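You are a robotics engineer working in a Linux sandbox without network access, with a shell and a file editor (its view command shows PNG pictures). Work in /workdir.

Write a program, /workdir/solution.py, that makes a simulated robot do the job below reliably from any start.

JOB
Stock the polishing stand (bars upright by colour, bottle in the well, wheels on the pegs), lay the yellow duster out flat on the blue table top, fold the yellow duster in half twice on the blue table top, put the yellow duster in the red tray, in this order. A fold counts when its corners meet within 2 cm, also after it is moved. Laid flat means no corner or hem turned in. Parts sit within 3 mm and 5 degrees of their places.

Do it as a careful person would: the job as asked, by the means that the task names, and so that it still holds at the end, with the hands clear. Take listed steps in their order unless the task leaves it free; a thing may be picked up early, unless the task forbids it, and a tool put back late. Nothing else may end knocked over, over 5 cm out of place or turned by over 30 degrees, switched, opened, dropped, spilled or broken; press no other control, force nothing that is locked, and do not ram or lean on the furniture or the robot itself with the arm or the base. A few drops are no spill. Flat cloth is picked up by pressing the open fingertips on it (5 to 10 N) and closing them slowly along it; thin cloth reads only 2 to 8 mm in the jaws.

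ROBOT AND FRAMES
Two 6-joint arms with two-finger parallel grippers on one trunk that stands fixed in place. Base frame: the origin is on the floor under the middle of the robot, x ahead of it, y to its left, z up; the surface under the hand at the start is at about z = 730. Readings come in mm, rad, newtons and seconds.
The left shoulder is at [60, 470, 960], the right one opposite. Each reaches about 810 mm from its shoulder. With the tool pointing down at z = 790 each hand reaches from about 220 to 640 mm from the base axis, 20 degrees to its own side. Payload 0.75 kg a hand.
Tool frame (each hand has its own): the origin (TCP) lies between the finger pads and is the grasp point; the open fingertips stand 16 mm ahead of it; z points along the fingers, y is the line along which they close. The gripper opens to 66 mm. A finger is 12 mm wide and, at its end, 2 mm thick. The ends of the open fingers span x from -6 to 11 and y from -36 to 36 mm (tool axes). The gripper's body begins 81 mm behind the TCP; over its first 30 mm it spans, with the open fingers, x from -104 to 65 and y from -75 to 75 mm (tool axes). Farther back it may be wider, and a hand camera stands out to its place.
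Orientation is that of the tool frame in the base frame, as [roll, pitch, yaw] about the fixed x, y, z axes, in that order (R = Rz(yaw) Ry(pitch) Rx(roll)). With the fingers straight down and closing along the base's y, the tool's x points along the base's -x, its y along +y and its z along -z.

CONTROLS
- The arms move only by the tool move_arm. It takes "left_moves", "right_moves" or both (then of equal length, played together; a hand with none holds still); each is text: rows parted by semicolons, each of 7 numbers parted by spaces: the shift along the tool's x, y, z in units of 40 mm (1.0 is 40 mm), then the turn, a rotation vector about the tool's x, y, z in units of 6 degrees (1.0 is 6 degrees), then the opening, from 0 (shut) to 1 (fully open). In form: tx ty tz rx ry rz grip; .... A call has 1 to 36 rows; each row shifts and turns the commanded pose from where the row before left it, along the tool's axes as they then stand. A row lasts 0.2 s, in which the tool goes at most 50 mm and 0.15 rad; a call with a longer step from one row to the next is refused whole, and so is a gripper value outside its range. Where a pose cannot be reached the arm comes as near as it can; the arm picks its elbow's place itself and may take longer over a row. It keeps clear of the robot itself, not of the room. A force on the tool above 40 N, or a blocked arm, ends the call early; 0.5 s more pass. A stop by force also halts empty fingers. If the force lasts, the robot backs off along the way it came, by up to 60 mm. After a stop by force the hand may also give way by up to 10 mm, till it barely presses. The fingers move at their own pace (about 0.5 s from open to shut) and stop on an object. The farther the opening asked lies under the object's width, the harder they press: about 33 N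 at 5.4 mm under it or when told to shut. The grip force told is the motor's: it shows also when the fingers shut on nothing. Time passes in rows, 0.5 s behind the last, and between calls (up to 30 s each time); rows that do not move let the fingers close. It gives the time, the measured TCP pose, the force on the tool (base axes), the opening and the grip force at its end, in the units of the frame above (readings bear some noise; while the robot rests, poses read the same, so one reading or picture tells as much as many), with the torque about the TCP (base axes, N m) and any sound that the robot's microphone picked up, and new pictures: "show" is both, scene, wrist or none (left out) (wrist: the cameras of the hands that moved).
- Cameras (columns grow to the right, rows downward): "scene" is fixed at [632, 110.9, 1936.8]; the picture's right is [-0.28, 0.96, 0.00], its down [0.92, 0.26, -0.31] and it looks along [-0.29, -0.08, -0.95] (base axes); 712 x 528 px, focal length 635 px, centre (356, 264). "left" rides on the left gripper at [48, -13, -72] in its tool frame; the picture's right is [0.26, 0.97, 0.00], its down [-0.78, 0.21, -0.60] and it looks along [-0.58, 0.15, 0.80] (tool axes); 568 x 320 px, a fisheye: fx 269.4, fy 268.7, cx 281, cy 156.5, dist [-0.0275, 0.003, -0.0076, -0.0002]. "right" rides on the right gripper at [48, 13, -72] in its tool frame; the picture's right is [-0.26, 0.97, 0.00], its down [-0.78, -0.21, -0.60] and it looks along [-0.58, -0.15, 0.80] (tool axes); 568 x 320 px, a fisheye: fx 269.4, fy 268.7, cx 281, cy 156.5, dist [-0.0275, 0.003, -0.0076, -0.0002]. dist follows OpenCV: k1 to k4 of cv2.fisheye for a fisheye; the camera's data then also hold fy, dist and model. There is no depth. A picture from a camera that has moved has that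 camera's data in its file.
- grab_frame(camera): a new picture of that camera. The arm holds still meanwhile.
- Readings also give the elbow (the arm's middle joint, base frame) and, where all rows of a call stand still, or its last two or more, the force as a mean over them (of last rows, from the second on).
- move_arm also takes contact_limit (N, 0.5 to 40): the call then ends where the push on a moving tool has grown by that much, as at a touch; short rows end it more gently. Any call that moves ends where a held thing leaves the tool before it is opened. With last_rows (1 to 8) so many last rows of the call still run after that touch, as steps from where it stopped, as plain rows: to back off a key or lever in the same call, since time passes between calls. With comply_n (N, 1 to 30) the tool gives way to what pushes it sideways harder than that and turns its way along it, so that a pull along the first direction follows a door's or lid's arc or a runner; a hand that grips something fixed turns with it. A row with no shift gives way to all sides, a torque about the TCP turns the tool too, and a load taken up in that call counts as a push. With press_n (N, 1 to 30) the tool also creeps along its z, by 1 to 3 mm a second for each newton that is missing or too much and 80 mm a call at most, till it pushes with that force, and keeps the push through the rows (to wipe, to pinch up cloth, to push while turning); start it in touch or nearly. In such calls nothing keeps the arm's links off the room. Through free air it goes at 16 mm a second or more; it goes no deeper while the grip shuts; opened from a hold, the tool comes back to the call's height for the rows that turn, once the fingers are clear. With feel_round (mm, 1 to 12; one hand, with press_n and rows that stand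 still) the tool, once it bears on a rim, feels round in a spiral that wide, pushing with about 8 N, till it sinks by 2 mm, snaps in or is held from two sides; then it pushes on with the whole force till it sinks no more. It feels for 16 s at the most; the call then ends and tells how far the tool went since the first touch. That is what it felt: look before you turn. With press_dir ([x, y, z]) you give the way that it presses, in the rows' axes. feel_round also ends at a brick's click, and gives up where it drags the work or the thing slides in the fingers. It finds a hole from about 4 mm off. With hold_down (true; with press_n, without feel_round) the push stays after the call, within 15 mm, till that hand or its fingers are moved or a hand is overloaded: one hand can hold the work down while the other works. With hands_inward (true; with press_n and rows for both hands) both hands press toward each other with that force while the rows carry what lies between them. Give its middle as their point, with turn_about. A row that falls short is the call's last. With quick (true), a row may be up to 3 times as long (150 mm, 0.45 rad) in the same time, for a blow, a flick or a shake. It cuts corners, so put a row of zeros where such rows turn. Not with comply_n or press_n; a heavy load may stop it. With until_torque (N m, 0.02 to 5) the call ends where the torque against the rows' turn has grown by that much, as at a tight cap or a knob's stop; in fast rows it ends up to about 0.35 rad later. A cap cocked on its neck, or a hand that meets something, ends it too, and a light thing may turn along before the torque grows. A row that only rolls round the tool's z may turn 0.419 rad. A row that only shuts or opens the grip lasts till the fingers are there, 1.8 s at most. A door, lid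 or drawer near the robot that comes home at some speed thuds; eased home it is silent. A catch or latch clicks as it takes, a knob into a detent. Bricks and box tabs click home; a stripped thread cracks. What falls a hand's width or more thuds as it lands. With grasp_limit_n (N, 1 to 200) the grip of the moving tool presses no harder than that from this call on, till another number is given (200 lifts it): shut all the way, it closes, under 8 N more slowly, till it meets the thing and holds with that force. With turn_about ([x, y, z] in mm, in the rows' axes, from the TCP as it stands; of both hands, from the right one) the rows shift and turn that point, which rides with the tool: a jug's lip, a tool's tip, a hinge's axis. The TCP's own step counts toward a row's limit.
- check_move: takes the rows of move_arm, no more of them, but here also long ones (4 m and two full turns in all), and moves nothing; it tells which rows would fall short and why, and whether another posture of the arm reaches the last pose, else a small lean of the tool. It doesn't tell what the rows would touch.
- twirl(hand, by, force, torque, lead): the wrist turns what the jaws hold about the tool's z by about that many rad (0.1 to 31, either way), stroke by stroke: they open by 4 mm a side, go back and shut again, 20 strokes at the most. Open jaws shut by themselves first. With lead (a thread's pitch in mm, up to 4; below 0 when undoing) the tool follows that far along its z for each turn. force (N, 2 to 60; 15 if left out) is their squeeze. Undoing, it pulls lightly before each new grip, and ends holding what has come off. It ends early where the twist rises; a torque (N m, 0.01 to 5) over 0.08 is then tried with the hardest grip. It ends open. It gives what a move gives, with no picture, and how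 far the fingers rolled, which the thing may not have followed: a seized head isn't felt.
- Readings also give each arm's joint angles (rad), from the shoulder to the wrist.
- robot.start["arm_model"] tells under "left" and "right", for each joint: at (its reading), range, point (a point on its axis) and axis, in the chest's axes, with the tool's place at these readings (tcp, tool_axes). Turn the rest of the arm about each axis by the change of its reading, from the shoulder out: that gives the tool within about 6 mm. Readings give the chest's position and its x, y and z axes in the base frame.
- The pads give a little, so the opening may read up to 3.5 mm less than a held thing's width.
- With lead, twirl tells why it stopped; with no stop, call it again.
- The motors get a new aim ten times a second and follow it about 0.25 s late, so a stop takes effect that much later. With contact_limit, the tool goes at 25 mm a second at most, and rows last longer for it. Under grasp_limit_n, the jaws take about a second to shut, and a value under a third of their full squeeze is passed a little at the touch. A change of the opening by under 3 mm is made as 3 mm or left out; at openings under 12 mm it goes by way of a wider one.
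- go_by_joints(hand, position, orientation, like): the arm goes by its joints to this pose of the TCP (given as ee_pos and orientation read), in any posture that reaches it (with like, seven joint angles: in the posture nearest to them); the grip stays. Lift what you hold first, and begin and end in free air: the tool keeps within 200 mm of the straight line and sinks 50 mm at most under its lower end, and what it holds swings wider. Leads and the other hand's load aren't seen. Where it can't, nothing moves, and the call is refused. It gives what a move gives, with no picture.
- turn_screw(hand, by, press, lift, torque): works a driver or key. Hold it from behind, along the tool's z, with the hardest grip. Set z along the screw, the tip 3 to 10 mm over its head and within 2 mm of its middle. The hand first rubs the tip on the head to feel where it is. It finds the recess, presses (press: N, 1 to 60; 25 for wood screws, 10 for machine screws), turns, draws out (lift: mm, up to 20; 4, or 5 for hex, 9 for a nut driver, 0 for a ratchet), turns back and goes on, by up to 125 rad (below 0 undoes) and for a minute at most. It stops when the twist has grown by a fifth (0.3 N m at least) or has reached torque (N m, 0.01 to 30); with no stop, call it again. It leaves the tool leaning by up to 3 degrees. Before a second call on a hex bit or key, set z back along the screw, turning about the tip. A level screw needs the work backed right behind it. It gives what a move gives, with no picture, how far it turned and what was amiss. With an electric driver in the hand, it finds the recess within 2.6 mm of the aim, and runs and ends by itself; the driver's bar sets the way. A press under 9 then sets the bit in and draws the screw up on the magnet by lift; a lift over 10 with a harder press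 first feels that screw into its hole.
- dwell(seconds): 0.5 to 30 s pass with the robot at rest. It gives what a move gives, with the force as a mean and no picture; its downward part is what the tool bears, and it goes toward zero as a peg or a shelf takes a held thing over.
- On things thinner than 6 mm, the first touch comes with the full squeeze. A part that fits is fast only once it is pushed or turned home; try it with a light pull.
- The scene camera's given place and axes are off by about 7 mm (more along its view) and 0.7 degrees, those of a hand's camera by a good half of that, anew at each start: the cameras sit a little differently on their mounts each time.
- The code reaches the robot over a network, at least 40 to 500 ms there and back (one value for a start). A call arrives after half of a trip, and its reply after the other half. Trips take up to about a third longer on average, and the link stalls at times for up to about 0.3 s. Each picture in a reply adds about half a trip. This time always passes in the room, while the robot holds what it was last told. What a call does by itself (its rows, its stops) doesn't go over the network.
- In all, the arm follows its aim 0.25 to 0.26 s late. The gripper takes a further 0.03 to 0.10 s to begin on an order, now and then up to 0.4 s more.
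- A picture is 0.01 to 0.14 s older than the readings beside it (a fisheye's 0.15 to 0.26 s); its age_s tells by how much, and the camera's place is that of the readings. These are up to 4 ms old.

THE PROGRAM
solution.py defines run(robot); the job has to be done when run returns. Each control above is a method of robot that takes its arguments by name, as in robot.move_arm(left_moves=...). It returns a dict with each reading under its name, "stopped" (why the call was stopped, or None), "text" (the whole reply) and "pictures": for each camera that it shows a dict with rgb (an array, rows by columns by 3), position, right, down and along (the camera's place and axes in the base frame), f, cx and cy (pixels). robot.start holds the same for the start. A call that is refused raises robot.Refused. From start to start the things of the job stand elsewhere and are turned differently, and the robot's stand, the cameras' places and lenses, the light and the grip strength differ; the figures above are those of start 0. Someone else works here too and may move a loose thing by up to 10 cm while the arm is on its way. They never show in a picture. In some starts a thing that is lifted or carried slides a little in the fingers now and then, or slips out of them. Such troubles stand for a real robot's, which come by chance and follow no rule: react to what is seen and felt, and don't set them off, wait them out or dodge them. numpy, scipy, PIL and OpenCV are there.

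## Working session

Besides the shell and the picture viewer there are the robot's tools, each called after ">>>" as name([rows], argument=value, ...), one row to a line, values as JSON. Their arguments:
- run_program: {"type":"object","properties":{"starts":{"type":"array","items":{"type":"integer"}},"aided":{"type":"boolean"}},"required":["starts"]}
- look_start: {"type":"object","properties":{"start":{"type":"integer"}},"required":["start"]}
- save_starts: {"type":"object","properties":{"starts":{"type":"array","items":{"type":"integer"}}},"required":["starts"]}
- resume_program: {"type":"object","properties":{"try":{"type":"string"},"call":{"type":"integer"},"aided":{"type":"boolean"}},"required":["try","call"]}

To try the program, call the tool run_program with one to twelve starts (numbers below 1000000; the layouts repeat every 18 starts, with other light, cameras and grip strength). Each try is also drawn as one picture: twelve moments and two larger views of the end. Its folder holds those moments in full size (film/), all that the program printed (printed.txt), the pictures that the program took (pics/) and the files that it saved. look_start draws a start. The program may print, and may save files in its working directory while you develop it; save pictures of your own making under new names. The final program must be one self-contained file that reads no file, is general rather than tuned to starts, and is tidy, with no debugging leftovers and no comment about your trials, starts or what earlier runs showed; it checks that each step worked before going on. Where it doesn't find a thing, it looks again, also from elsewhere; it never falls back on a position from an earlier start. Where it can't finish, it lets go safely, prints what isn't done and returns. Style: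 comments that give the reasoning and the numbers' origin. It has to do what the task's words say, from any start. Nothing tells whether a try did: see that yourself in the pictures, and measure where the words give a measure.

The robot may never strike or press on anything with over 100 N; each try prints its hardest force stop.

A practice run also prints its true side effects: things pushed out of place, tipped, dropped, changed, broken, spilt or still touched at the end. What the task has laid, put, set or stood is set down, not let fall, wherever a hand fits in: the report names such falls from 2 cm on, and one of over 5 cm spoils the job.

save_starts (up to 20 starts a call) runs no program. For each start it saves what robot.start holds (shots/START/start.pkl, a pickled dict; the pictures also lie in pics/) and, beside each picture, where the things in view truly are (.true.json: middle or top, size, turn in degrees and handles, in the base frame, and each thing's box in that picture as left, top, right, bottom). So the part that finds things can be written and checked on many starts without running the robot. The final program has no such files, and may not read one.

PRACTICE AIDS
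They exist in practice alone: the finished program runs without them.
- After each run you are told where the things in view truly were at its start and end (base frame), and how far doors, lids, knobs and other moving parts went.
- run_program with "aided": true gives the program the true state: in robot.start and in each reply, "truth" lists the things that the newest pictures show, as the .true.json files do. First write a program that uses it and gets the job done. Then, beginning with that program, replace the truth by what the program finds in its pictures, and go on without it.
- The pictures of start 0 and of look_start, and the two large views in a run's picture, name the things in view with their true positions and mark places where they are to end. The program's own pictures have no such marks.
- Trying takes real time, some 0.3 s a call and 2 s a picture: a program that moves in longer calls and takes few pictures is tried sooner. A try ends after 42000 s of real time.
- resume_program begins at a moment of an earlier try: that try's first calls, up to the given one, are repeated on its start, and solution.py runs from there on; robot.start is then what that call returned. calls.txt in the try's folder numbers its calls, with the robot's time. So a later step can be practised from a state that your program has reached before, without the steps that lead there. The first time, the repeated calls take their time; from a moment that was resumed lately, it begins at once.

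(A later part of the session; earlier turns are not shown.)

```bash
cd /workdir && python3 - <<'EOF'
p='src/80_fold.py'; s=open(p).read()
old=s[s.index("        # The rear fingers stay while the jaws open"):s.index("    def strip_ends")]
new='''        # The rear fingers stay while the jaws open, and then stroke down what stood in them.
        widths = (13.0, 32.0, 50.0)
        self.play({arm: [arm.pose.moved(np.r_[-width / 2 * behind, 0]) for width in widths] for arm in self.arms}, dict.fromkeys(self.arms, widths))
        self.play({arm: through([arm.pose, *(self.stroking(arm, at(tips(arm)[:2] - 28 * behind, floor + height)) for height in (12, 70))], 10)
                   for arm, floor in zip(self.arms, (TRAY_RIM, 0))})

    def stroking(self, arm, point):
        """The pose of a hand, 50 mm open about a point, at which the finger nearer to the hems is as high as that."""
        if self.open_side > 0:
            return levelled(arm.pose, point)
        # Far out a hand can't be level, but then that finger is the lower one.
        pose = min(reaching(arm, point, heading_of(arm.pose)), key=lambda pose: norm(rotvec(pose.R @ arm.pose.R.T)) + (arm.room(pose) < 0.04))
        return pose.raised(25 * abs(pose.R[2, 1]))

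'''
s=s.replace(old,new)
old=s[s.index("        cloth, away = self.duster(), self.open_side > 0"):s.index("    def is_flat")]
new='''        cloth = self.duster()
        size = cloth.frame()[2]
        if size[0] > HALF + 45 or cloth.area < 0.8 * size.prod():
            return ""
        if cloth.middle[1] < self.lane[1]:
            turn = -np.pi / 2 * (self.open_side > 0)        # brings the corners to the near right
            if turn and size[1] > LONG_GRIP:                # the strip has to come off the rim first
                cloth = self.slid(cloth, 0.0, (self.bed[0], np.mean(self.lane)))
            size, self.open_side = size[::-1] if turn else size, -1
            cloth = self.slid(cloth, turn, (self.bed[0] - HALF + 45, self.lane[0] + 25) + size / 2)
            right, left = (max(cloth.rectangle(), key=lambda corner: corner @ (-1, way)) for way in (-1, 1))
            trim = 12 * unit(left - right)                  # the top layer may end short of the outline
            hem = Hem(right + trim, left - trim, -1, size[1] > LONG_GRIP)
            grip = self.hem_grip(cloth, hem, True, 10)
            if grip:
                self.lay_back(hem, grip)
                return "L" if hem.whole else "W"
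        self.trail(cloth, sorted(cloth.corners(), key=lambda corner: corner.point @ (-self.open_side, 1)), 12)
        return "T"

    def slid(self, cloth, turn, goal):
        """Set the folded duster straight, turn and shift it, and return its new outline."""
        self.slide(cloth, turn - angle_of(cloth.frame()[1]), np.array(goal))
        self.release()
        return self.duster()

'''
s=s.replace(old,new); open(p,'w').write(s)
EOF
./b.sh main_f; cd dev; cat dry.py | head -40; sed -i 's/def slide(c,a,g): sl(c,a,g); st.append(view(n,s+np.r_\[g-c.middle,0\],5))/def slide(c,a,g):\n            sl(c,a,g); v=c.view; P=Pose(np.r_[g,0],rot_z(a))*Pose(np.r_[-c.middle,0],np.eye(3)); v.pose=P*v.pose; st.append(cloth_in(v,5))/' t125.py; timeout 550 python3 t125.py 2>&1 | grep -v "^ *left\|^ *right" | cut -c1-200 | grep -v "pressed\|pinched\|HEM\|PACKET" | head -120
```

```text
"""dry run helpers: restore a checkpoint with a fake robot that follows paths exactly"""
from off import *
import types
def restore(path):
    w=Folder.__new__(Folder); w.left=Arm.__new__(Arm); w.right=Arm.__new__(Arm); w.arms=(w.left,w.right); w.sightings=[]
    class U(pickle.Unpickler):
        def persistent_load(s,i): return Pose(i[1],i[2]) if i[0]=='Pose' else getattr(w,i[1]) if i[0]=='Arm' else Part(i[1],Pose(i[2],i[3])) if i[0]=='Part' else None
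    d=U(open(path,'rb')).load(); w.__dict__.update(d['w'])
    for k,v in d['arms'].items(): getattr(w,k).__dict__.update(v)
    for a in w.arms: a.senses = np.where([1, 0, 0, 1, 0, 1], -np.sign(a.shoulder[1]), 1); a.strayed = False
    w.truth=d['truth']; w.log=[]
    def play(paths,openings=None,pressing=False,**o):
        for arm,path in paths.items():
            qs=np.array([arm.q]+[arm.solve(p) for p in path]); jump=np.abs(np.diff(qs,axis=0)).max()
            if jump>0.5: print('   JUMP',arm.name,jump.round(2))
            arm.read_q=arm.solve(path[-1])-arm.offset
            if openings and arm in openings: arm.width=arm.opening=max(2.5,np.atleast_1d(openings[arm])[-1])
        w.log.append(paths)
    def still(openings,rows=1,**o):
        for arm,v in openings.items(): arm.width=arm.opening=max(2.5,np.atleast_1d(v)[-1])
    w.play=play; w.hold_still=still; w.press=lambda arm,f,way: play({arm:[arm.pose.raised(-9)]})
    return w
def note(*a):
    if a[0] not in ('pressed','pinched') or (a[0]=='pressed' and VERB): print('  ',*[('%.2f'%x if isinstance(x,float) else x) for x in a])
VERB=False
lib.note=note
import traceback; lib.traceback=traceback
T (493, 230)
   run 155.00 side 1
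  F1 
  PV 
   SLIDE -2.69 [405.5 307.5] [418.7 232.5] 0.00
   SLIDE -90.00 [418.7 232.5] [460.8 146.2] 0.00
   run 265.00 86.85
  UN 1 380 W 
   SLIDE -93.58 [412.1 222.6] [394.8 147. ] 0.00
   run 265.00 90.54
  UN 1 397 W 
  PV 
   SLIDE -2.69 [405.5 307.5] [391.5 215.6] 0.00
   run 265.00 226.41
  UN -1 380 L 
   SLIDE -3.58 [412.1 222.6] [392.2 149.5] 0.00
   run 265.00 94.86
  UN -1 397 W 
T (493, 180)
   run 224.89 side -1
  F1 17:r33/-0.03 18:r30/-0.20
  PV 
   SLIDE -2.69 [405.5 257.5] [418.7 182.5] 0.00
   SLIDE -90.00 [418.7 182.5] [460.8  96.2] 0.00
   run 265.00 86.85
  UN 1 380 W 
   SLIDE -93.58 [412.1 172.6] [394.8  97. ] 0.00
   run 265.00 90.54
  UN 1 397 W 
  PV 
   SLIDE -2.69 [405.5 257.5] [391.5 165.6] 0.00
   run 265.00 226.41
   HANDS TIGHT -0.46
  UN -1 380 L 
   SLIDE -3.58 [412.1 172.6] [392.2  99.5] 0.00
   run 265.00 94.86
  UN -1 397 W 
T (493, 80)
   run 224.89 side -1
  F1 17:r62/-0.03 18:r47/-0.01
  PV 
   SLIDE -2.69 [405.5 157.5] [418.7  82.5] 0.00
   SLIDE -90.00 [418.7  82.5] [460.8  -3.8] 18.00
   run 265.00 86.85
  UN 1 380 W 
   SLIDE -93.58 [412.1  72.6] [394.8  -3. ] 0.00
   run 265.00 90.54
  UN 1 397 W 
  PV 
   SLIDE -2.69 [405.5 157.5] [391.5  65.6] 0.00
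   run 265.00 226.41
   HANDS TIGHT -0.53
  UN -1 380 L 
   SLIDE -3.58 [412.1  72.6] [392.2  -0.5] 0.00
   run 265.00 94.86
  UN -1 397 W 
T (442, 30)
   run 203.00 side -1
  F1 17:r71/-0.01 18:r62/0.00
  PV 
   SLIDE -2.69 [372.5 107.5] [412.   32.5] 0.00
   SLIDE -90.00 [412.   32.5] [454.1 -53.8] 36.00
   JUMP left 0.6
   run 265.00 86.85
  UN 1 380 W 11:l71/-0.08 12:l92/0.02
   SLIDE -93.58 [379.1  22.6] [388. -53.] 18.00
   run 265.00 90.54
  UN 1 397 W 
  PV 
   SLIDE -2.69 [372.5 107.5] [384.7  15.6] 0.00
   run 265.00 226.41
   HANDS TIGHT -0.53
  UN -1 380 L 
   SLIDE -3.58 [379.1  22.6] [385.5 -50.5] 9.00
   run 265.00 94.86
  UN -1 397 W 4:l85/0.03
T (442, 130)
   run 203.00 side -1
  F1 17:r48/-0.03 18:r32/-0.02
  PV 
   SLIDE -2.69 [372.5 207.5] [412.  132.5] 0.00
   SLIDE -90.00 [412.  132.5] [454.1  46.2] 0.00
   run 265.00 86.85
  UN 1 380 W 
   SLIDE -93.58 [379.1 122.6] [388.  47.] 0.00
   run 265.00 90.54
  UN 1 397 W 
  PV 
   SLIDE -2.69 [372.5 207.5] [384.7 115.6] 0.00
   run 265.00 226.41
   HANDS TIGHT -0.53
  UN -1 380 L 
   SLIDE -3.58 [379.1 122.6] [385.5  49.5] 0.00
   run 265.00 94.86
  UN -1 397 W 
T (393, 30)
   run 203.00 side -1
  F1 17:r52/-0.01 18:r31/-0.00
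  PV 
   SLIDE -2.69 [372.5 107.5] [412.   32.5] 0.00
   SLIDE -90.00 [412.   32.5] [454.1 -53.8] 36.00
   JUMP left 0.6
   run 220.75 86.85
  UN 1 380 W 11:l57/-0.08 12:l47/0.02
   SLIDE -93.58 [379.1  22.6] [388. -53.] 18.00
   run 220.75 90.54
  UN 1 397 W 
  PV 
   SLIDE -2.69 [372.5 107.5] [384.7  15.6] 0.00
   run 220.75 226.41
   HANDS TIGHT -0.53
  UN -1 380 L 
   SLIDE -3.58 [379.1  22.6] [385.5 -50.5] 9.00
   run 220.75 94.86
  UN -1 397 W 4:l62/0.03
T (393, 80)
   run 203.00 side -1
  F1 17:r61/-0.05 18:r39/-0.03
  PV 2:r7/0.18
   SLIDE -2.69 [372.5 157.5] [412.   82.5] 0.00
```

```bash
cd /workdir && python3 - <<'EOF'
p='src/80_fold.py'; s=open(p).read()
s=s.replace("(HALF - 13) * Y) < 735:","(HALF - 13) * Y) < 700:")
s=s.replace("cloth = self.slid(cloth, turn, (self.bed[0] - HALF + 45, self.lane[0] + 25) + size / 2)","cloth = self.slid(cloth, turn, (self.bed[0] - HALF + 45, max(self.lane[0] + 25, -size[1] / 2)) + size / 2)")
old=s[s.index("        # The rear fingers stay while the jaws open"):s.index("    def strip_ends")]
new='''        # The rear fingers stay while the jaws open, and then stroke down what stood in them.
        widths, onward = (13.0, 32.0, 50.0), np.r_[-behind, 0]
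        self.play({arm: [tilted(arm, tips(arm) + width / 2 * onward) for width in widths] for arm in self.arms}, dict.fromkeys(self.arms, widths))
        self.play({arm: through([arm.pose, *(self.stroking(arm, at(tips(arm) + 28 * onward, floor + height)) for height in (12, 70))], 10)
                   for arm, floor in zip(self.arms, (TRAY_RIM, 0))})

    def stroking(self, arm, point):
        """The pose of a hand, 50 mm open about a point, at which the finger nearer to the hems is as high as that."""
        if self.open_side > 0:
            return levelled(arm.pose, point)
        pose = tilted(arm, point)       # so far out a hand can't be level, but that finger is the lower one
        return pose.raised(25 * abs(pose.R[2, 1]))

'''
s=s.replace(old,new)
s=s.replace('''def gaping(shut''','''def tilted(arm, point):
    """A hand as it stands, but with its fingertips at a point, and tilted outward as far as it takes to reach that."""
    axis = -rot_z(bearing(arm, point))[:, 1]
    poses = [Pose(point - R @ PINCH, R) for R in (rot(tilt * DEG * axis) @ arm.pose.R for tilt in range(0, 25, 2))]
    return max(poses, key=lambda pose: min(arm.room(pose), 0.03))


def gaping(shut''')
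open(p,'w').write(s)
EOF
./b.sh main_f; cd dev; timeout 550 python3 t125.py 2>&1 | grep "^T\|F1\|UN\|PV\|JUMP\|Error" | cut -c1-200 
```

```text
T (493, 230)
  F1 
  PV 
  UN 1 380 W 
  UN 1 397 W 
  PV 
  UN -1 380 L 
  UN -1 397 W 
T (493, 180)
  F1 
  PV 
  UN 1 380 W 
  UN 1 397 W 
  PV 
  UN -1 380 L 
  UN -1 397 W 
T (493, 80)
  F1 
  PV 
  UN 1 380 W 
  UN 1 397 W 
  PV 
  UN -1 380 L 
  UN -1 397 W 
T (442, 30)
  F1 
  PV 
  UN 1 380 W 
  UN 1 397 W 
  PV 
  UN -1 380 L 
  UN -1 397 W 
T (442, 130)
  F1 
  PV 
  UN 1 380 W 
  UN 1 397 W 
  PV 
  UN -1 380 L 
  UN -1 397 W 
T (393, 30)
  F1 
  PV 
  UN 1 380 W 
  UN 1 397 W 
  PV 
  UN -1 380 L 
  UN -1 397 W 
T (393, 80)
  F1 
  PV 2:r7/0.18
  UN 1 380 W 
  UN 1 397 W 
  PV 
  UN -1 380 L 
  UN -1 397 W 
```

>>> run_program(starts=[200,201,202,203,204,205,206,207,208,209,210,211], aided=true)

```text
start 200: the program ran to its end; ended at 1867 s after 659 calls; force stops 0; side effects: none; picture: runs/169_start200/film.png
truly, at the start (base frame, mm): compound bar middle [365.0, -97.0, 766.0], turned -58.0 degrees; compound bar middle [350.0, -277.0, 766.0], turned -146.0 degrees; compound bar middle [358.0, 100.0, 766.0], turned -93.0 degrees; felt wheel middle [356.0, 11.0, 739.0], turned 157.0 degrees; felt wheel middle [262.0, -129.0, 739.0], turned -120.0 degrees; felt wheel middle [262.0, -318.0, 739.0], turned -33.0 degrees; polish bottle middle [355.0, -344.0, 770.0], turned -60.0 degrees; yellow duster middle [482.0, 165.0, 745.0], its own corners [[507.0, 137.0, 731.0], [481.0, 27.0, 754.0], [413.0, 162.0, 759.0], [507.0, 285.0, 731.0]], 32% lying open; blue table top top [442.0, 130.0, 730.0], turned 90.0 degrees; red tray top [400.0, 425.0, 734.0], turned 90.0 degrees; red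 tray middle [400.0, 425.0, 742.0], turned -90.0 degrees
truly, at the end (base frame, mm): compound bar middle [511.0, -93.0, 774.0], turned -91.0 degrees; compound bar middle [513.0, -151.0, 774.0], turned -90.0 degrees; compound bar middle [513.0, -211.0, 774.0], turned -90.0 degrees; felt wheel middle [450.0, -180.0, 747.0], turned 109.0 degrees; felt wheel middle [450.0, -96.0, 747.0], turned 37.0 degrees; felt wheel middle [451.0, -264.0, 747.0], turned 121.0 degrees; polish bottle middle [511.0, -280.0, 778.0], turned -23.0 degrees; yellow duster middle [446.0, 157.0, 737.0], its own corners [[539.0, 341.0, 745.0], [344.0, 162.0, 750.0], [374.0, -21.0, 744.0], [427.0, 101.0, 750.0]], 45% lying open; blue table top top [442.0, 130.0, 730.0], turned 90.0 degrees; red tray top [401.0, 438.0, 734.0], turned 90.0 degrees; brown spares box left lid wing middle [282.0, -635.0, 731.0], turned to 0.0 degrees (shut 90.0, open 0.0); brown spares box lid middle [378.0, -638.0, 731.0], turned to 0.0 degrees (shut 90.0, open 0.0); brown spares box left back ear middle [272.0, -745.0, 731.0], turned to 0.0 degrees (shut 90.0, open 0.0); brown spares box lid flap middle [378.0, -537.0, 731.0], turned to 0.0 degrees (shut 90.0, open 0.0); brown spares box back wall middle [378.0, -745.0, 731.0], turned to -0.0 degrees (shut 90.0, open 0.0); white tray middle [142.0, 732.0, 740.0], turned 0.0 degrees
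truly, parts that move: brown spares box left lid wing turns from 90 (shut) to 0 (open) degrees: 0 at the start, 0 to 0 on the way, 0 at the end; brown spares box lid turns from 90 (shut) to 0 (open) degrees: 0 at the start, 0 to 0 on the way, 0 at the end; brown spares box left back ear turns from 90 (shut) to 0 (open) degrees: 0 at the start, 0 to 0 on the way, 0 at the end; brown spares box lid flap turns from 90 (shut) to 0 (open) degrees: 0 at the start, 0 to 0 on the way, 0 at the end; brown spares box back wall turns from 90 (shut) to 0 (open) degrees: -0 at the start, -0 to -0 on the way, -0 at the end; brown spares box right lid wing turns from 90 (shut) to 0 (open) degrees: 0 at the start, 0 to 0 on the way, 0 at the end; brown spares box left side turns from 90 (shut) to 0 (open) degrees: 0 at the start, 0 to 0 on the way, 0 at the end; brown spares box right back ear turns from 90 (shut) to 0 (open) degrees: 0 at the start, 0 to 0 on the way, 0 at the end
The duster came out untidy, and is spread anew.

start 201: the program ran to its end; ended at 1716 s after 653 calls; force stops 2, the hardest at 47 N; side effects: none; picture: runs/169_start201/film.png
truly, at the start (base frame, mm): compound bar middle [408.0, 40.0, 766.0], turned 84.0 degrees; compound bar middle [397.0, -142.0, 766.0], turned -137.0 degrees; compound bar middle [400.0, 148.0, 766.0], turned -72.0 degrees; felt wheel middle [334.0, 76.0, 739.0], turned -101.0 degrees; felt wheel middle [392.0, -36.0, 739.0], turned 82.0 degrees; felt wheel middle [315.0, -138.0, 739.0], turned 66.0 degrees; polish bottle middle [335.0, -211.0, 770.0], turned -4.0 degrees; yellow duster middle [527.0, 267.0, 745.0], its own corners [[549.0, 228.0, 731.0], [515.0, 124.0, 733.0], [478.0, 260.0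, 764.0], [602.0, 371.0, 731.0]], 30% lying open; blue table top top [493.0, 230.0, 730.0], turned 90.0 degrees; red tray top [450.0, 525.0, 734.0], turned 90.0 degrees; red tray middle [450.0, 525.0, 742.0], turned -90.0 degrees
truly, at the end (base frame, mm): compound bar middle [562.0, 8.0, 774.0], turned 92.0 degrees; compound bar middle [562.0, -52.0, 774.0], turned -89.0 degrees; compound bar middle [562.0, -112.0, 774.0], turned -91.0 degrees; felt wheel middle [500.0, 3.0, 747.0], turned -68.0 degrees; felt wheel middle [500.0, -80.0, 747.0], turned 37.0 degrees; felt wheel middle [500.0, -164.0, 747.0], turned 30.0 degrees; polish bottle middle [560.0, -180.0, 778.0], turned 2.0 degrees; yellow duster middle [421.0, 207.0, 735.0], its own corners [[274.0, 84.0, 734.0], [527.0, 88.0, 751.0], [553.0, 352.0, 748.0], [395.0, 177.0, 731.0]], 76% lying open; blue table top top [493.0, 230.0, 730.0], turned 90.0 degrees; red tray top [450.0, 525.0, 734.0], turned 90.0 degrees; brown spares box left back ear middle [322.0, -645.0, 731.0], turned to 0.0 degrees (shut 90.0, open 0.0); brown spares box left lid wing middle [332.0, -535.0, 731.0], turned to 0.0 degrees (shut 90.0, open 0.0); brown spares box left side middle [321.0, -757.0, 731.0], turned to 0.0 degrees (shut 90.0, open 0.0); brown spares box back wall middle [428.0, -645.0, 731.0], turned to -0.0 degrees (shut 90.0, open 0.0); brown spares box lid middle [428.0, -538.0, 731.0], turned to 0.0 degrees (shut 90.0, open 0.0); red tray middle [450.0, 525.0, 742.0], turned -90.0 degrees
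truly, parts that move: brown spares box left back ear turns from 90 (shut) to 0 (open) degrees: 0 at the start, 0 to 0 on the way, 0 at the end; brown spares box left lid wing turns from 90 (shut) to 0 (open) degrees: 0 at the start, 0 to 0 on the way, 0 at the end; brown spares box left side turns from 90 (shut) to 0 (open) degrees: 0 at the start, 0 to 0 on the way, 0 at the end; brown spares box back wall turns from 90 (shut) to 0 (open) degrees: -0 at the start, -0 to -0 on the way, -0 at the end; brown spares box lid turns from 90 (shut) to 0 (open) degrees: 0 at the start, 0 to 0 on the way, 0 at the end; brown spares box lid flap turns from 90 (shut) to 0 (open) degrees: 0 at the start, 0 to 0 on the way, 0 at the end; brown spares box right lid wing turns from 90 (shut) to 0 (open) degrees: 0 at the start, 0 to 0 on the way, 0 at the end; brown spares box left front ear turns from 90 (shut) to 0 (open) degrees: -0 at the start, -0 to -0 on the way, -0 at the end
The duster came out untidy, and is spread anew.

start 202: the program ran to its end; ended at 1815 s after 690 calls; force stops 0; side effects: none; picture: runs/169_start202/film.png
truly, at the start (base frame, mm): compound bar middle [313.0, -194.0, 766.0], turned -53.0 degrees; compound bar middle [411.0, -243.0, 766.0], turned 65.0 degrees; compound bar middle [345.0, 22.0, 766.0], turned -35.0 degrees; felt wheel middle [321.0, -43.0, 739.0], turned -92.0 degrees; felt wheel middle [394.0, -142.0, 739.0], turned 127.0 degrees; felt wheel middle [308.0, -267.0, 739.0], turned -152.0 degrees; polish bottle middle [435.0, -299.0, 770.0], turned -135.0 degrees; yellow duster middle [404.0, 155.0, 745.0], its own corners [[432.0, 129.0, 731.0], [417.0, 13.0, 736.0], [339.0, 176.0, 763.0], [452.0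, 263.0, 731.0]], 30% lying open; blue table top top [493.0, 130.0, 730.0], turned 90.0 degrees; red tray top [450.0, 425.0, 734.0], turned 90.0 degrees; red tray middle [450.0, 425.0, 742.0], turned -90.0 degrees
truly, at the end (base frame, mm): compound bar middle [562.0, -91.0, 774.0], turned 90.0 degrees; compound bar middle [563.0, -152.0, 774.0], turned -90.0 degrees; compound bar middle [562.0, -212.0, 774.0], turned -89.0 degrees; felt wheel middle [500.0, -264.0, 747.0], turned -130.0 degrees; felt wheel middle [499.0, -180.0, 747.0], turned 101.0 degrees; felt wheel middle [500.0, -96.0, 747.0], turned -174.0 degrees; polish bottle middle [561.0, -280.0, 778.0], turned -113.0 degrees; yellow duster middle [437.0, 156.0, 737.0], its own corners [[281.0, 55.0, 748.0], [468.0, 61.0, 731.0], [599.0, 269.0, 743.0], [468.0, 194.0, 731.0]], 49% lying open; blue table top top [493.0, 130.0, 730.0], turned 90.0 degrees; red tray top [450.0, 426.0, 734.0], turned 90.0 degrees; brown spares box left lid wing middle [332.0, -635.0, 731.0], turned to 0.0 degrees (shut 90.0, open 0.0); brown spares box left back ear middle [322.0, -745.0, 731.0], turned to 0.0 degrees (shut 90.0, open 0.0); white tray middle [192.0, 732.0, 740.0], turned 0.0 degrees; brown spares box lid middle [428.0, -638.0, 731.0], turned to 0.0 degrees (shut 90.0, open 0.0); brown spares box lid flap middle [428.0, -537.0, 731.0], turned to 0.0 degrees (shut 90.0, open 0.0); brown spares box back wall middle [428.0, -745.0, 731.0], turned to -0.0 degrees (shut 90.0, open 0.0)
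truly, parts that move: brown spares box left lid wing turns from 90 (shut) to 0 (open) degrees: 0 at the start, 0 to 0 on the way, 0 at the end; brown spares box left back ear turns from 90 (shut) to 0 (open) degrees: 0 at the start, 0 to 0 on the way, 0 at the end; brown spares box lid turns from 90 (shut) to 0 (open) degrees: 0 at the start, 0 to 0 on the way, 0 at the end; brown spares box lid flap turns from 90 (shut) to 0 (open) degrees: 0 at the start, 0 to 0 on the way, 0 at the end; brown spares box back wall turns from 90 (shut) to 0 (open) degrees: -0 at the start, -0 to -0 on the way, -0 at the end; brown spares box right lid wing turns from 90 (shut) to 0 (open) degrees: 0 at the start, 0 to 0 on the way, 0 at the end; brown spares box right back ear turns from 90 (shut) to 0 (open) degrees: 0 at the start, 0 to 0 on the way, 0 at the end; brown spares box left side turns from 90 (shut) to 0 (open) degrees: 0 at the start, 0 to 0 on the way, 0 at the end
The duster came out untidy, and is spread anew.
The duster came out untidy, and is spread anew.
The duster came out untidy, and is spread anew.

start 203: the program ran to its end; ended at 1867 s after 710 calls; force stops 0; side effects: none; picture: runs/169_start203/film.png
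truly, at the start (base frame, mm): compound bar middle [318.0, -245.0, 766.0], turned -79.0 degrees; compound bar middle [332.0, -351.0, 766.0], turned 146.0 degrees; compound bar middle [345.0, -90.0, 766.0], turned 83.0 degrees; felt wheel middle [267.0, -38.0, 739.0], turned -105.0 degrees; felt wheel middle [268.0, -180.0, 739.0], turned -95.0 degrees; felt wheel middle [253.0, -360.0, 739.0], turned 106.0 degrees; polish bottle middle [379.0, -293.0, 770.0], turned -7.0 degrees; yellow duster middle [478.0, 50.0, 744.0], its own corners [[484.0, 11.0, 731.0], [457.0, -85.0, 732.0], [430.0, 80.0, 763.0], [550.0, 176.0, 731.0]], 30% lying open; blue table top top [442.0, 30.0, 730.0], turned 90.0 degrees; red tray top [400.0, 325.0, 734.0], turned 90.0 degrees; red tray middle [400.0, 325.0, 742.0], turned -90.0 degrees
truly, at the end (base frame, mm): compound bar middle [514.0, -188.0, 776.0], turned -90.0 degrees; compound bar middle [513.0, -252.0, 774.0], turned -90.0 degrees; compound bar middle [512.0, -313.0, 774.0], turned 90.0 degrees; felt wheel middle [451.0, -364.0, 747.0], turned -91.0 degrees; felt wheel middle [450.0, -280.0, 747.0], turned -91.0 degrees; felt wheel middle [450.0, -196.0, 747.0], turned 96.0 degrees; polish bottle middle [511.0, -380.0, 778.0], turned 16.0 degrees; yellow duster middle [405.0, 21.0, 733.0], its own corners [[267.0, -133.0, 731.0], [279.0, 143.0, 743.0], [538.0, 178.0, 731.0], [554.0, -113.0, 731.0]], 92% lying open; blue table top top [442.0, 30.0, 730.0], turned 90.0 degrees; red tray top [400.0, 325.0, 734.0], turned 90.0 degrees; brown spares box left lid wing middle [282.0, -735.0, 731.0], turned to 0.0 degrees (shut 90.0, open 0.0); brown spares box lid flap middle [378.0, -637.0, 731.0], turned to 0.0 degrees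 (shut 90.0, open 0.0); white tray middle [142.0, 632.0, 740.0], turned 0.0 degrees; brown spares box lid middle [378.0, -738.0, 731.0], turned to 0.0 degrees (shut 90.0, open 0.0); brown spares box left back ear middle [272.0, -845.0, 731.0], turned to 0.0 degrees (shut 90.0, open 0.0); folded blue shorts middle [180.0, 844.0, 754.0], turned 1.0 degrees
truly, parts that move: brown spares box left lid wing turns from 90 (shut) to 0 (open) degrees: 0 at the start, 0 to 0 on the way, 0 at the end; brown spares box lid flap turns from 90 (shut) to 0 (open) degrees: 0 at the start, 0 to 0 on the way, 0 at the end; brown spares box lid turns from 90 (shut) to 0 (open) degrees: 0 at the start, 0 to 0 on the way, 0 at the end; brown spares box left back ear turns from 90 (shut) to 0 (open) degrees: 0 at the start, 0 to 0 on the way, 0 at the end; brown spares box right lid wing turns from 90 (shut) to 0 (open) degrees: 0 at the start, 0 to 0 on the way, 0 at the end; brown spares box back wall turns from 90 (shut) to 0 (open) degrees: -0 at the start, -0 to -0 on the way, -0 at the end
The duster came out untidy, and is spread anew.
The duster came out untidy, and is spread anew.
The duster came out untidy, and is spread anew.
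The duster came out untidy, and is spread anew.

start 204: the program ran to its end; ended at 1750 s after 619 calls; force stops 0; side effects: none; picture: runs/169_start204/film.png
truly, at the start (base frame, mm): compound bar middle [270.0, -117.0, 766.0], turned 112.0 degrees; compound bar middle [383.0, -219.0, 766.0], turned -3.0 degrees; compound bar middle [321.0, 54.0, 766.0], turned -34.0 degrees; felt wheel middle [253.0, 27.0, 739.0], turned -88.0 degrees; felt wheel middle [255.0, -198.0, 739.0], turned 69.0 degrees; felt wheel middle [274.0, -278.0, 739.0], turned 18.0 degrees; polish bottle middle [344.0, -304.0, 770.0], turned 123.0 degrees; yellow duster middle [466.0, 169.0, 747.0], its own corners [[489.0, 138.0, 731.0], [419.0, 59.0, 762.0], [417.0, 203.0, 785.0], [535.0, 276.0, 731.0]], 24% lying open; blue table top top [442.0, 130.0, 730.0], turned 90.0 degrees; red tray top [400.0, 425.0, 734.0], turned 90.0 degrees; red tray middle [400.0, 425.0, 742.0], turned -90.0 degrees
truly, at the end (base frame, mm): compound bar middle [512.0, -92.0, 774.0], turned 88.0 degrees; compound bar middle [512.0, -152.0, 774.0], turned 89.0 degrees; compound bar middle [513.0, -211.0, 774.0], turned 90.0 degrees; felt wheel middle [450.0, -96.0, 747.0], turned -70.0 degrees; felt wheel middle [450.0, -180.0, 747.0], turned 78.0 degrees; felt wheel middle [451.0, -264.0, 747.0], turned 21.0 degrees; polish bottle middle [511.0, -279.0, 778.0], turned 156.0 degrees; yellow duster middle [395.0, 116.0, 733.0], its own corners [[274.0, 269.0, 731.0], [256.0, -19.0, 731.0], [526.0, -29.0, 732.0], [498.0, 223.0, 731.0]], 90% lying open; blue table top top [442.0, 130.0, 730.0], turned 90.0 degrees; red tray top [400.0, 427.0, 734.0], turned 90.0 degrees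; brown spares box left lid wing middle [282.0, -635.0, 731.0], turned to 0.0 degrees (shut 90.0, open 0.0); brown spares box lid middle [378.0, -638.0, 731.0], turned to 0.0 degrees (shut 90.0, open 0.0); brown spares box left back ear middle [272.0, -745.0, 731.0], turned to 0.0 degrees (shut 90.0, open 0.0); white tray middle [142.0, 732.0, 740.0], turned 0.0 degrees; brown spares box lid flap middle [378.0, -537.0, 731.0], turned to 0.0 degrees (shut 90.0, open 0.0); brown spares box back wall middle [378.0, -745.0, 731.0], turned to -0.0 degrees (shut 90.0, open 0.0)
truly, parts that move: brown spares box left lid wing turns from 90 (shut) to 0 (open) degrees: 0 at the start, 0 to 0 on the way, 0 at the end; brown spares box lid turns from 90 (shut) to 0 (open) degrees: 0 at the start, 0 to 0 on the way, 0 at the end; brown spares box left back ear turns from 90 (shut) to 0 (open) degrees: 0 at the start, 0 to 0 on the way, 0 at the end; brown spares box lid flap turns from 90 (shut) to 0 (open) degrees: 0 at the start, 0 to 0 on the way, 0 at the end; brown spares box back wall turns from 90 (shut) to 0 (open) degrees: -0 at the start, -0 to -0 on the way, -0 at the end; brown spares box right lid wing turns from 90 (shut) to 0 (open) degrees: 0 at the start, 0 to 0 on the way, 0 at the end
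The duster came out untidy, and is spread anew.

start 205: the program ran to its end; ended at 1741 s after 693 calls; force stops 0; side effects: none; picture: runs/169_start205/film.png
truly, at the start (base frame, mm): compound bar middle [200.0, -67.0, 766.0], turned -53.0 degrees; compound bar middle [324.0, -287.0, 766.0], turned -116.0 degrees; compound bar middle [327.0, -80.0, 766.0], turned -99.0 degrees; felt wheel middle [246.0, 30.0, 739.0], turned -53.0 degrees; felt wheel middle [318.0, -196.0, 739.0], turned 88.0 degrees; felt wheel middle [236.0, -333.0, 739.0], turned 119.0 degrees; polish bottle middle [335.0, -372.0, 770.0], turned 44.0 degrees; yellow duster middle [428.0, 96.0, 746.0], its own corners [[445.0, 62.0, 731.0], [417.0, -46.0, 733.0], [407.0, 166.0, 766.0], [493.0, 189.0, 731.0]], 31% lying open; blue table top top [393.0, 80.0, 730.0], turned 90.0 degrees; red tray top [350.0, 375.0, 734.0], turned 90.0 degrees; brown spares box lid flap middle [328.0, -587.0, 731.0], turned to 0.0 degrees (shut 90.0, open 0.0); red tray middle [350.0, 375.0, 742.0], turned -90.0 degrees; brown spares box right lid wing middle [424.0, -685.0, 731.0], turned to 0.0 degrees (shut 90.0, open 0.0); brown spares box lid middle [328.0, -688.0, 731.0], turned to 0.0 degrees (shut 90.0, open 0.0); brown spares box right back ear middle [434.0, -795.0, 731.0], turned to 0.0 degrees (shut 90.0, open 0.0); brown spares box left lid wing middle [232.0, -685.0, 731.0], turned to 0.0 degrees (shut 90.0, open 0.0)
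truly, at the end (base frame, mm): compound bar middle [463.0, -142.0, 774.0], turned -90.0 degrees; compound bar middle [462.0, -202.0, 774.0], turned -90.0 degrees; compound bar middle [463.0, -261.0, 774.0], turned -90.0 degrees; felt wheel middle [400.0, -145.0, 747.0], turned -49.0 degrees; felt wheel middle [401.0, -314.0, 747.0], turned 54.0 degrees; felt wheel middle [399.0, -230.0, 747.0], turned -100.0 degrees; polish bottle middle [460.0, -329.0, 778.0], turned 62.0 degrees; yellow duster middle [349.0, 373.0, 739.0], its own corners [[407.0, 300.0, 739.0], [417.0, 307.0, 735.0], [420.0, 302.0, 741.0], [420.0, 300.0, 735.0]], 26% lying open; blue table top top [393.0, 80.0, 730.0], turned 90.0 degrees; red tray top [349.0, 378.0, 734.0], turned 90.0 degrees; brown spares box left lid wing middle [232.0, -685.0, 731.0], turned to 0.0 degrees (shut 90.0, open 0.0); brown spares box lid flap middle [328.0, -587.0, 731.0], turned to 0.0 degrees (shut 90.0, open 0.0); brown spares box lid middle [328.0, -688.0, 731.0], turned to 0.0 degrees (shut 90.0, open 0.0); brown spares box right lid wing middle [424.0, -685.0, 731.0], turned to 0.0 degrees (shut 90.0, open 0.0); brown spares box back wall middle [328.0, -795.0, 731.0], turned to -0.0 degrees (shut 90.0, open 0.0); brown spares box left back ear middle [222.0, -795.0, 731.0], turned to 0.0 degrees (shut 90.0, open 0.0)
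truly, parts that move: brown spares box lid flap turns from 90 (shut) to 0 (open) degrees: 0 at the start, 0 to 0 on the way, 0 at the end; brown spares box right lid wing turns from 90 (shut) to 0 (open) degrees: 0 at the start, 0 to 0 on the way, 0 at the end; brown spares box lid turns from 90 (shut) to 0 (open) degrees: 0 at the start, 0 to 0 on the way, 0 at the end; brown spares box right back ear turns from 90 (shut) to 0 (open) degrees: 0 at the start, 0 to 0 on the way, 0 at the end; brown spares box left lid wing turns from 90 (shut) to 0 (open) degrees: 0 at the start, 0 to 0 on the way, 0 at the end; brown spares box left back ear turns from 90 (shut) to 0 (open) degrees: 0 at the start, 0 to 0 on the way, 0 at the end; brown spares box back wall turns from 90 (shut) to 0 (open) degrees: -0 at the start, -0 to -0 on the way, -0 at the end; brown spares box left side turns from 90 (shut) to 0 (open) degrees: 0 at the start, 0 to 0 on the way, 0 at the end
The duster came out untidy, and is spread anew.
The duster came out untidy, and is spread anew.

start 206: the program ran to its end; ended at 1844 s after 748 calls; force stops 0; side effects: none; picture: runs/169_start206/film.png
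truly, at the start (base frame, mm): compound bar middle [299.0, -40.0, 766.0], turned -81.0 degrees; compound bar middle [442.0, -165.0, 766.0], turned 36.0 degrees; compound bar middle [427.0, -28.0, 766.0], turned -56.0 degrees; felt wheel middle [317.0, 35.0, 739.0], turned 20.0 degrees; felt wheel middle [316.0, -105.0, 739.0], turned 102.0 degrees; felt wheel middle [308.0, -229.0, 739.0], turned 75.0 degrees; polish bottle middle [445.0, -232.0, 770.0], turned 38.0 degrees; yellow duster middle [459.0, 188.0, 746.0], its own corners [[466.0, 164.0, 731.0], [401.0, 98.0, 770.0], [427.0, 219.0, 760.0], [536.0, 281.0, 731.0]], 31% lying open; blue table top top [492.0, 180.0, 730.0], turned 90.0 degrees; red tray top [450.0, 475.0, 734.0], turned 90.0 degrees; red tray middle [450.0, 475.0, 742.0], turned -90.0 degrees
truly, at the end (base frame, mm): compound bar middle [562.0, -42.0, 774.0], turned 90.0 degrees; compound bar middle [562.0, -101.0, 774.0], turned -90.0 degrees; compound bar middle [563.0, -161.0, 774.0], turned -90.0 degrees; felt wheel middle [500.0, -214.0, 747.0], turned -9.0 degrees; felt wheel middle [500.0, -130.0, 747.0], turned 61.0 degrees; felt wheel middle [500.0, -46.0, 747.0], turned 44.0 degrees; polish bottle middle [561.0, -229.0, 778.0], turned 49.0 degrees; yellow duster middle [414.0, 99.0, 736.0], its own corners [[555.0, 15.0, 735.0], [272.0, 59.0, 752.0], [318.0, 167.0, 731.0], [514.0, 80.0, 731.0]], 45% lying open; blue table top top [492.0, 180.0, 730.0], turned 90.0 degrees; red tray top [450.0, 478.0, 734.0], turned 90.0 degrees; brown spares box left back ear middle [322.0, -695.0, 731.0], turned to 0.0 degrees (shut 90.0, open 0.0); brown spares box left lid wing middle [332.0, -585.0, 731.0], turned to 0.0 degrees (shut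 90.0, open 0.0); white tray middle [192.0, 782.0, 740.0], turned 0.0 degrees; brown spares box lid middle [428.0, -588.0, 731.0], turned to 0.0 degrees (shut 90.0, open 0.0); brown spares box back wall middle [428.0, -695.0, 731.0], turned to -0.0 degrees (shut 90.0, open 0.0); brown spares box left side middle [322.0, -807.0, 731.0], turned to 0.0 degrees (shut 90.0, open 0.0)
truly, parts that move: brown spares box left back ear turns from 90 (shut) to 0 (open) degrees: 0 at the start, 0 to 0 on the way, 0 at the end; brown spares box left lid wing turns from 90 (shut) to 0 (open) degrees: 0 at the start, 0 to 0 on the way, 0 at the end; brown spares box lid turns from 90 (shut) to 0 (open) degrees: 0 at the start, 0 to 0 on the way, 0 at the end; brown spares box back wall turns from 90 (shut) to 0 (open) degrees: -0 at the start, -0 to -0 on the way, -0 at the end; brown spares box left side turns from 90 (shut) to 0 (open) degrees: 0 at the start, 0 to 0 on the way, 0 at the end; brown spares box lid flap turns from 90 (shut) to 0 (open) degrees: 0 at the start, 0 to 0 on the way, 0 at the end; brown spares box right lid wing turns from 90 (shut) to 0 (open) degrees: 0 at the start, 0 to 0 on the way, 0 at the end
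The duster came out untidy, and is spread anew.
The duster came out untidy, and is spread anew.
The duster came out untidy, and is spread anew.
The duster came out untidy, and is spread anew.

start 207: the program ran to its end; ended at 1999 s after 662 calls; force stops 0; side effects: none; picture: runs/169_start207/film.png
truly, at the start (base frame, mm): compound bar middle [372.0, -272.0, 766.0], turned 15.0 degrees; compound bar middle [363.0, -360.0, 766.0], turned -35.0 degrees; compound bar middle [322.0, -59.0, 766.0], turned -48.0 degrees; felt wheel middle [277.0, -144.0, 739.0], turned 109.0 degrees; felt wheel middle [259.0, -286.0, 739.0], turned 177.0 degrees; felt wheel middle [280.0, -378.0, 739.0], turned -36.0 degrees; polish bottle middle [404.0, -430.0, 770.0], turned -168.0 degrees; yellow duster middle [470.0, 35.0, 748.0], its own corners [[487.0, 1.0, 731.0], [444.0, -106.0, 731.0], [395.0, 50.0, 757.0], [547.0, 127.0, 731.0]], 32% lying open; blue table top top [442.0, 30.0, 730.0], turned 90.0 degrees; red tray top [400.0, 325.0, 734.0], turned 90.0 degrees; brown spares box lid flap middle [378.0, -637.0, 731.0], turned to 0.0 degrees (shut 90.0, open 0.0); red tray middle [400.0, 325.0, 742.0], turned -90.0 degrees
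truly, at the end (base frame, mm): compound bar middle [512.0, -191.0, 774.0], turned 90.0 degrees; compound bar middle [512.0, -252.0, 774.0], turned 89.0 degrees; compound bar middle [513.0, -312.0, 774.0], turned -90.0 degrees; felt wheel middle [450.0, -363.0, 747.0], turned 34.0 degrees; felt wheel middle [450.0, -280.0, 747.0], turned 157.0 degrees; felt wheel middle [450.0, -196.0, 747.0], turned -32.0 degrees; polish bottle middle [510.0, -379.0, 778.0], turned -128.0 degrees; yellow duster middle [410.0, -65.0, 734.0], its own corners [[270.0, -120.0, 733.0], [538.0, -128.0, 738.0], [554.0, -142.0, 741.0], [272.0, -110.0, 731.0]], 50% lying open; blue table top top [442.0, 30.0, 730.0], turned 90.0 degrees; red tray top [401.0, 348.0, 734.0], turned 87.0 degrees; brown spares box left lid wing middle [282.0, -735.0, 731.0], turned to 0.0 degrees (shut 90.0, open 0.0); brown spares box lid flap middle [378.0, -637.0, 731.0], turned to 0.0 degrees (shut 90.0, open 0.0); white tray middle [142.0, 632.0, 740.0], turned 0.0 degrees; brown spares box lid middle [378.0, -738.0, 731.0], turned to 0.0 degrees (shut 90.0, open 0.0); brown spares box left back ear middle [272.0, -845.0, 731.0], turned to 0.0 degrees (shut 90.0, open 0.0); brown spares box right lid wing middle [474.0, -735.0, 731.0], turned to 0.0 degrees (shut 90.0, open 0.0)
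truly, parts that move: brown spares box lid flap turns from 90 (shut) to 0 (open) degrees: 0 at the start, 0 to 0 on the way, 0 at the end; brown spares box left lid wing turns from 90 (shut) to 0 (open) degrees: 0 at the start, 0 to 0 on the way, 0 at the end; brown spares box lid turns from 90 (shut) to 0 (open) degrees: 0 at the start, 0 to 0 on the way, 0 at the end; brown spares box right lid wing turns from 90 (shut) to 0 (open) degrees: 0 at the start, 0 to 0 on the way, 0 at the end; brown spares box left back ear turns from 90 (shut) to 0 (open) degrees: 0 at the start, 0 to 0 on the way, 0 at the end; brown spares box back wall turns from 90 (shut) to 0 (open) degrees: -0 at the start, -0 to -0 on the way, -0 at the end
The duster came out untidy, and is spread anew.
The duster came out untidy, and is spread anew.

start 208: the program ran to its end; ended at 1766 s after 671 calls; force stops 0; side effects: none; picture: runs/169_start208/film.png
truly, at the start (base frame, mm): compound bar middle [349.0, -169.0, 766.0], turned 67.0 degrees; compound bar middle [390.0, -274.0, 766.0], turned -53.0 degrees; compound bar middle [391.0, -39.0, 766.0], turned -106.0 degrees; felt wheel middle [259.0, -108.0, 739.0], turned 2.0 degrees; felt wheel middle [256.0, -188.0, 739.0], turned 94.0 degrees; felt wheel middle [317.0, -275.0, 739.0], turned 72.0 degrees; polish bottle middle [299.0, -360.0, 770.0], turned -42.0 degrees; yellow duster middle [465.0, 96.0, 748.0], its own corners [[476.0, 79.0, 731.0], [472.0, -24.0, 731.0], [410.0, 77.0, 790.0], [485.0, 240.0, 731.0]], 27% lying open; blue table top top [442.0, 80.0, 730.0], turned 90.0 degrees; red tray top [400.0, 375.0, 734.0], turned 90.0 degrees; red tray middle [400.0, 375.0, 742.0], turned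 -90.0 degrees
truly, at the end (base frame, mm): compound bar middle [511.0, -142.0, 774.0], turned 90.0 degrees; compound bar middle [512.0, -202.0, 774.0], turned 90.0 degrees; compound bar middle [512.0, -261.0, 774.0], turned -90.0 degrees; felt wheel middle [450.0, -230.0, 747.0], turned -13.0 degrees; felt wheel middle [450.0, -146.0, 747.0], turned 111.0 degrees; felt wheel middle [450.0, -314.0, 747.0], turned 44.0 degrees; polish bottle middle [511.0, -330.0, 778.0], turned -19.0 degrees; yellow duster middle [395.0, -20.0, 746.0], its own corners [[385.0, -73.0, 738.0], [506.0, -55.0, 731.0], [267.0, -68.0, 733.0], [405.0, 18.0, 742.0]], 28% lying open; blue table top top [442.0, 80.0, 730.0], turned 90.0 degrees; red tray top [400.0, 343.0, 734.0], turned 91.0 degrees; brown spares box left lid wing middle [282.0, -685.0, 731.0], turned to 0.0 degrees (shut 90.0, open 0.0); brown spares box lid flap middle [378.0, -586.0, 731.0], turned to 0.0 degrees (shut 90.0, open 0.0); white tray middle [142.0, 682.0, 740.0], turned 0.0 degrees; brown spares box lid middle [378.0, -688.0, 731.0], turned to 0.0 degrees (shut 90.0, open 0.0); brown spares box left back ear middle [272.0, -795.0, 731.0], turned to 0.0 degrees (shut 90.0, open 0.0); brown spares box back wall middle [378.0, -795.0, 731.0], turned to -0.0 degrees (shut 90.0, open 0.0)
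truly, parts that move: brown spares box left lid wing turns from 90 (shut) to 0 (open) degrees: 0 at the start, 0 to 0 on the way, 0 at the end; brown spares box lid turns from 90 (shut) to 0 (open) degrees: 0 at the start, 0 to 0 on the way, 0 at the end; brown spares box lid flap turns from 90 (shut) to 0 (open) degrees: 0 at the start, 0 to 0 on the way, 0 at the end; brown spares box left back ear turns from 90 (shut) to 0 (open) degrees: 0 at the start, 0 to 0 on the way, 0 at the end; brown spares box back wall turns from 90 (shut) to 0 (open) degrees: -0 at the start, -0 to -0 on the way, -0 at the end; brown spares box right lid wing turns from 90 (shut) to 0 (open) degrees: 0 at the start, 0 to 0 on the way, 0 at the end
The duster came out untidy, and is spread anew.
The duster came out untidy, and is spread anew.

start 209: the program ran to its end; ended at 1798 s after 678 calls; force stops 0; side effects: none; picture: runs/169_start209/film.png
truly, at the start (base frame, mm): compound bar middle [374.0, -143.0, 766.0], turned 156.0 degrees; compound bar middle [361.0, -228.0, 766.0], turned 18.0 degrees; compound bar middle [430.0, 13.0, 766.0], turned -6.0 degrees; felt wheel middle [282.0, 23.0, 739.0], turned -19.0 degrees; felt wheel middle [260.0, -155.0, 739.0], turned -120.0 degrees; felt wheel middle [264.0, -259.0, 739.0], turned 150.0 degrees; polish bottle middle [434.0, -336.0, 770.0], turned -125.0 degrees; yellow duster middle [459.0, 154.0, 748.0], its own corners [[475.0, 131.0, 731.0], [453.0, 34.0, 754.0], [429.0, 177.0, 804.0], [534.0, 258.0, 731.0]], 31% lying open; blue table top top [442.0, 130.0, 730.0], turned 90.0 degrees; red tray top [400.0, 425.0, 734.0], turned 90.0 degrees; red tray middle [400.0, 425.0, 742.0], turned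 -90.0 degrees
truly, at the end (base frame, mm): compound bar middle [512.0, -93.0, 774.0], turned 89.0 degrees; compound bar middle [512.0, -152.0, 774.0], turned 91.0 degrees; compound bar middle [512.0, -213.0, 774.0], turned 90.0 degrees; felt wheel middle [450.0, -180.0, 747.0], turned -80.0 degrees; felt wheel middle [450.0, -96.0, 747.0], turned -101.0 degrees; felt wheel middle [451.0, -264.0, 747.0], turned 167.0 degrees; polish bottle middle [510.0, -280.0, 778.0], turned -88.0 degrees; yellow duster middle [369.0, 118.0, 734.0], its own corners [[361.0, 268.0, 752.0], [343.0, 6.0, 735.0], [281.0, -39.0, 740.0], [285.0, 229.0, 750.0]], 62% lying open; blue table top top [442.0, 130.0, 730.0], turned 90.0 degrees; red tray top [401.0, 413.0, 734.0], turned 90.0 degrees; brown spares box left lid wing middle [282.0, -635.0, 731.0], turned to 0.0 degrees (shut 90.0, open 0.0); brown spares box lid middle [378.0, -638.0, 731.0], turned to 0.0 degrees (shut 90.0, open 0.0); brown spares box left back ear middle [272.0, -745.0, 731.0], turned to 0.0 degrees (shut 90.0, open 0.0); brown spares box lid flap middle [378.0, -537.0, 731.0], turned to 0.0 degrees (shut 90.0, open 0.0); white tray middle [142.0, 732.0, 740.0], turned 0.0 degrees; brown spares box back wall middle [378.0, -745.0, 731.0], turned to -0.0 degrees (shut 90.0, open 0.0)
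truly, parts that move: brown spares box left lid wing turns from 90 (shut) to 0 (open) degrees: 0 at the start, 0 to 0 on the way, 0 at the end; brown spares box left back ear turns from 90 (shut) to 0 (open) degrees: 0 at the start, 0 to 0 on the way, 0 at the end; brown spares box lid turns from 90 (shut) to 0 (open) degrees: 0 at the start, 0 to 0 on the way, 0 at the end; brown spares box back wall turns from 90 (shut) to 0 (open) degrees: -0 at the start, -0 to -0 on the way, -0 at the end; brown spares box lid flap turns from 90 (shut) to 0 (open) degrees: 0 at the start, 0 to 0 on the way, 0 at the end; brown spares box right lid wing turns from 90 (shut) to 0 (open) degrees: 0 at the start, 0 to 0 on the way, 0 at the end
The duster came out untidy, and is spread anew.

start 210: the program ran to its end; ended at 1804 s after 683 calls; force stops 0; side effects: none; picture: runs/169_start210/film.png
truly, at the start (base frame, mm): compound bar middle [317.0, -146.0, 766.0], turned -97.0 degrees; compound bar middle [318.0, -277.0, 766.0], turned -119.0 degrees; compound bar middle [337.0, -82.0, 766.0], turned 106.0 degrees; felt wheel middle [254.0, -140.0, 739.0], turned -4.0 degrees; felt wheel middle [236.0, -265.0, 739.0], turned 100.0 degrees; felt wheel middle [296.0, -342.0, 739.0], turned 86.0 degrees; polish bottle middle [274.0, -411.0, 770.0], turned 124.0 degrees; yellow duster middle [437.0, 41.0, 744.0], its own corners [[463.0, 10.0, 731.0], [443.0, -96.0, 733.0], [366.0, 31.0, 746.0], [494.0, 161.0, 731.0]], 28% lying open; blue table top top [393.0, 30.0, 730.0], turned 90.0 degrees; red tray top [350.0, 325.0, 734.0], turned 90.0 degrees; red tray middle [350.0, 325.0, 742.0], turned -90.0 degrees
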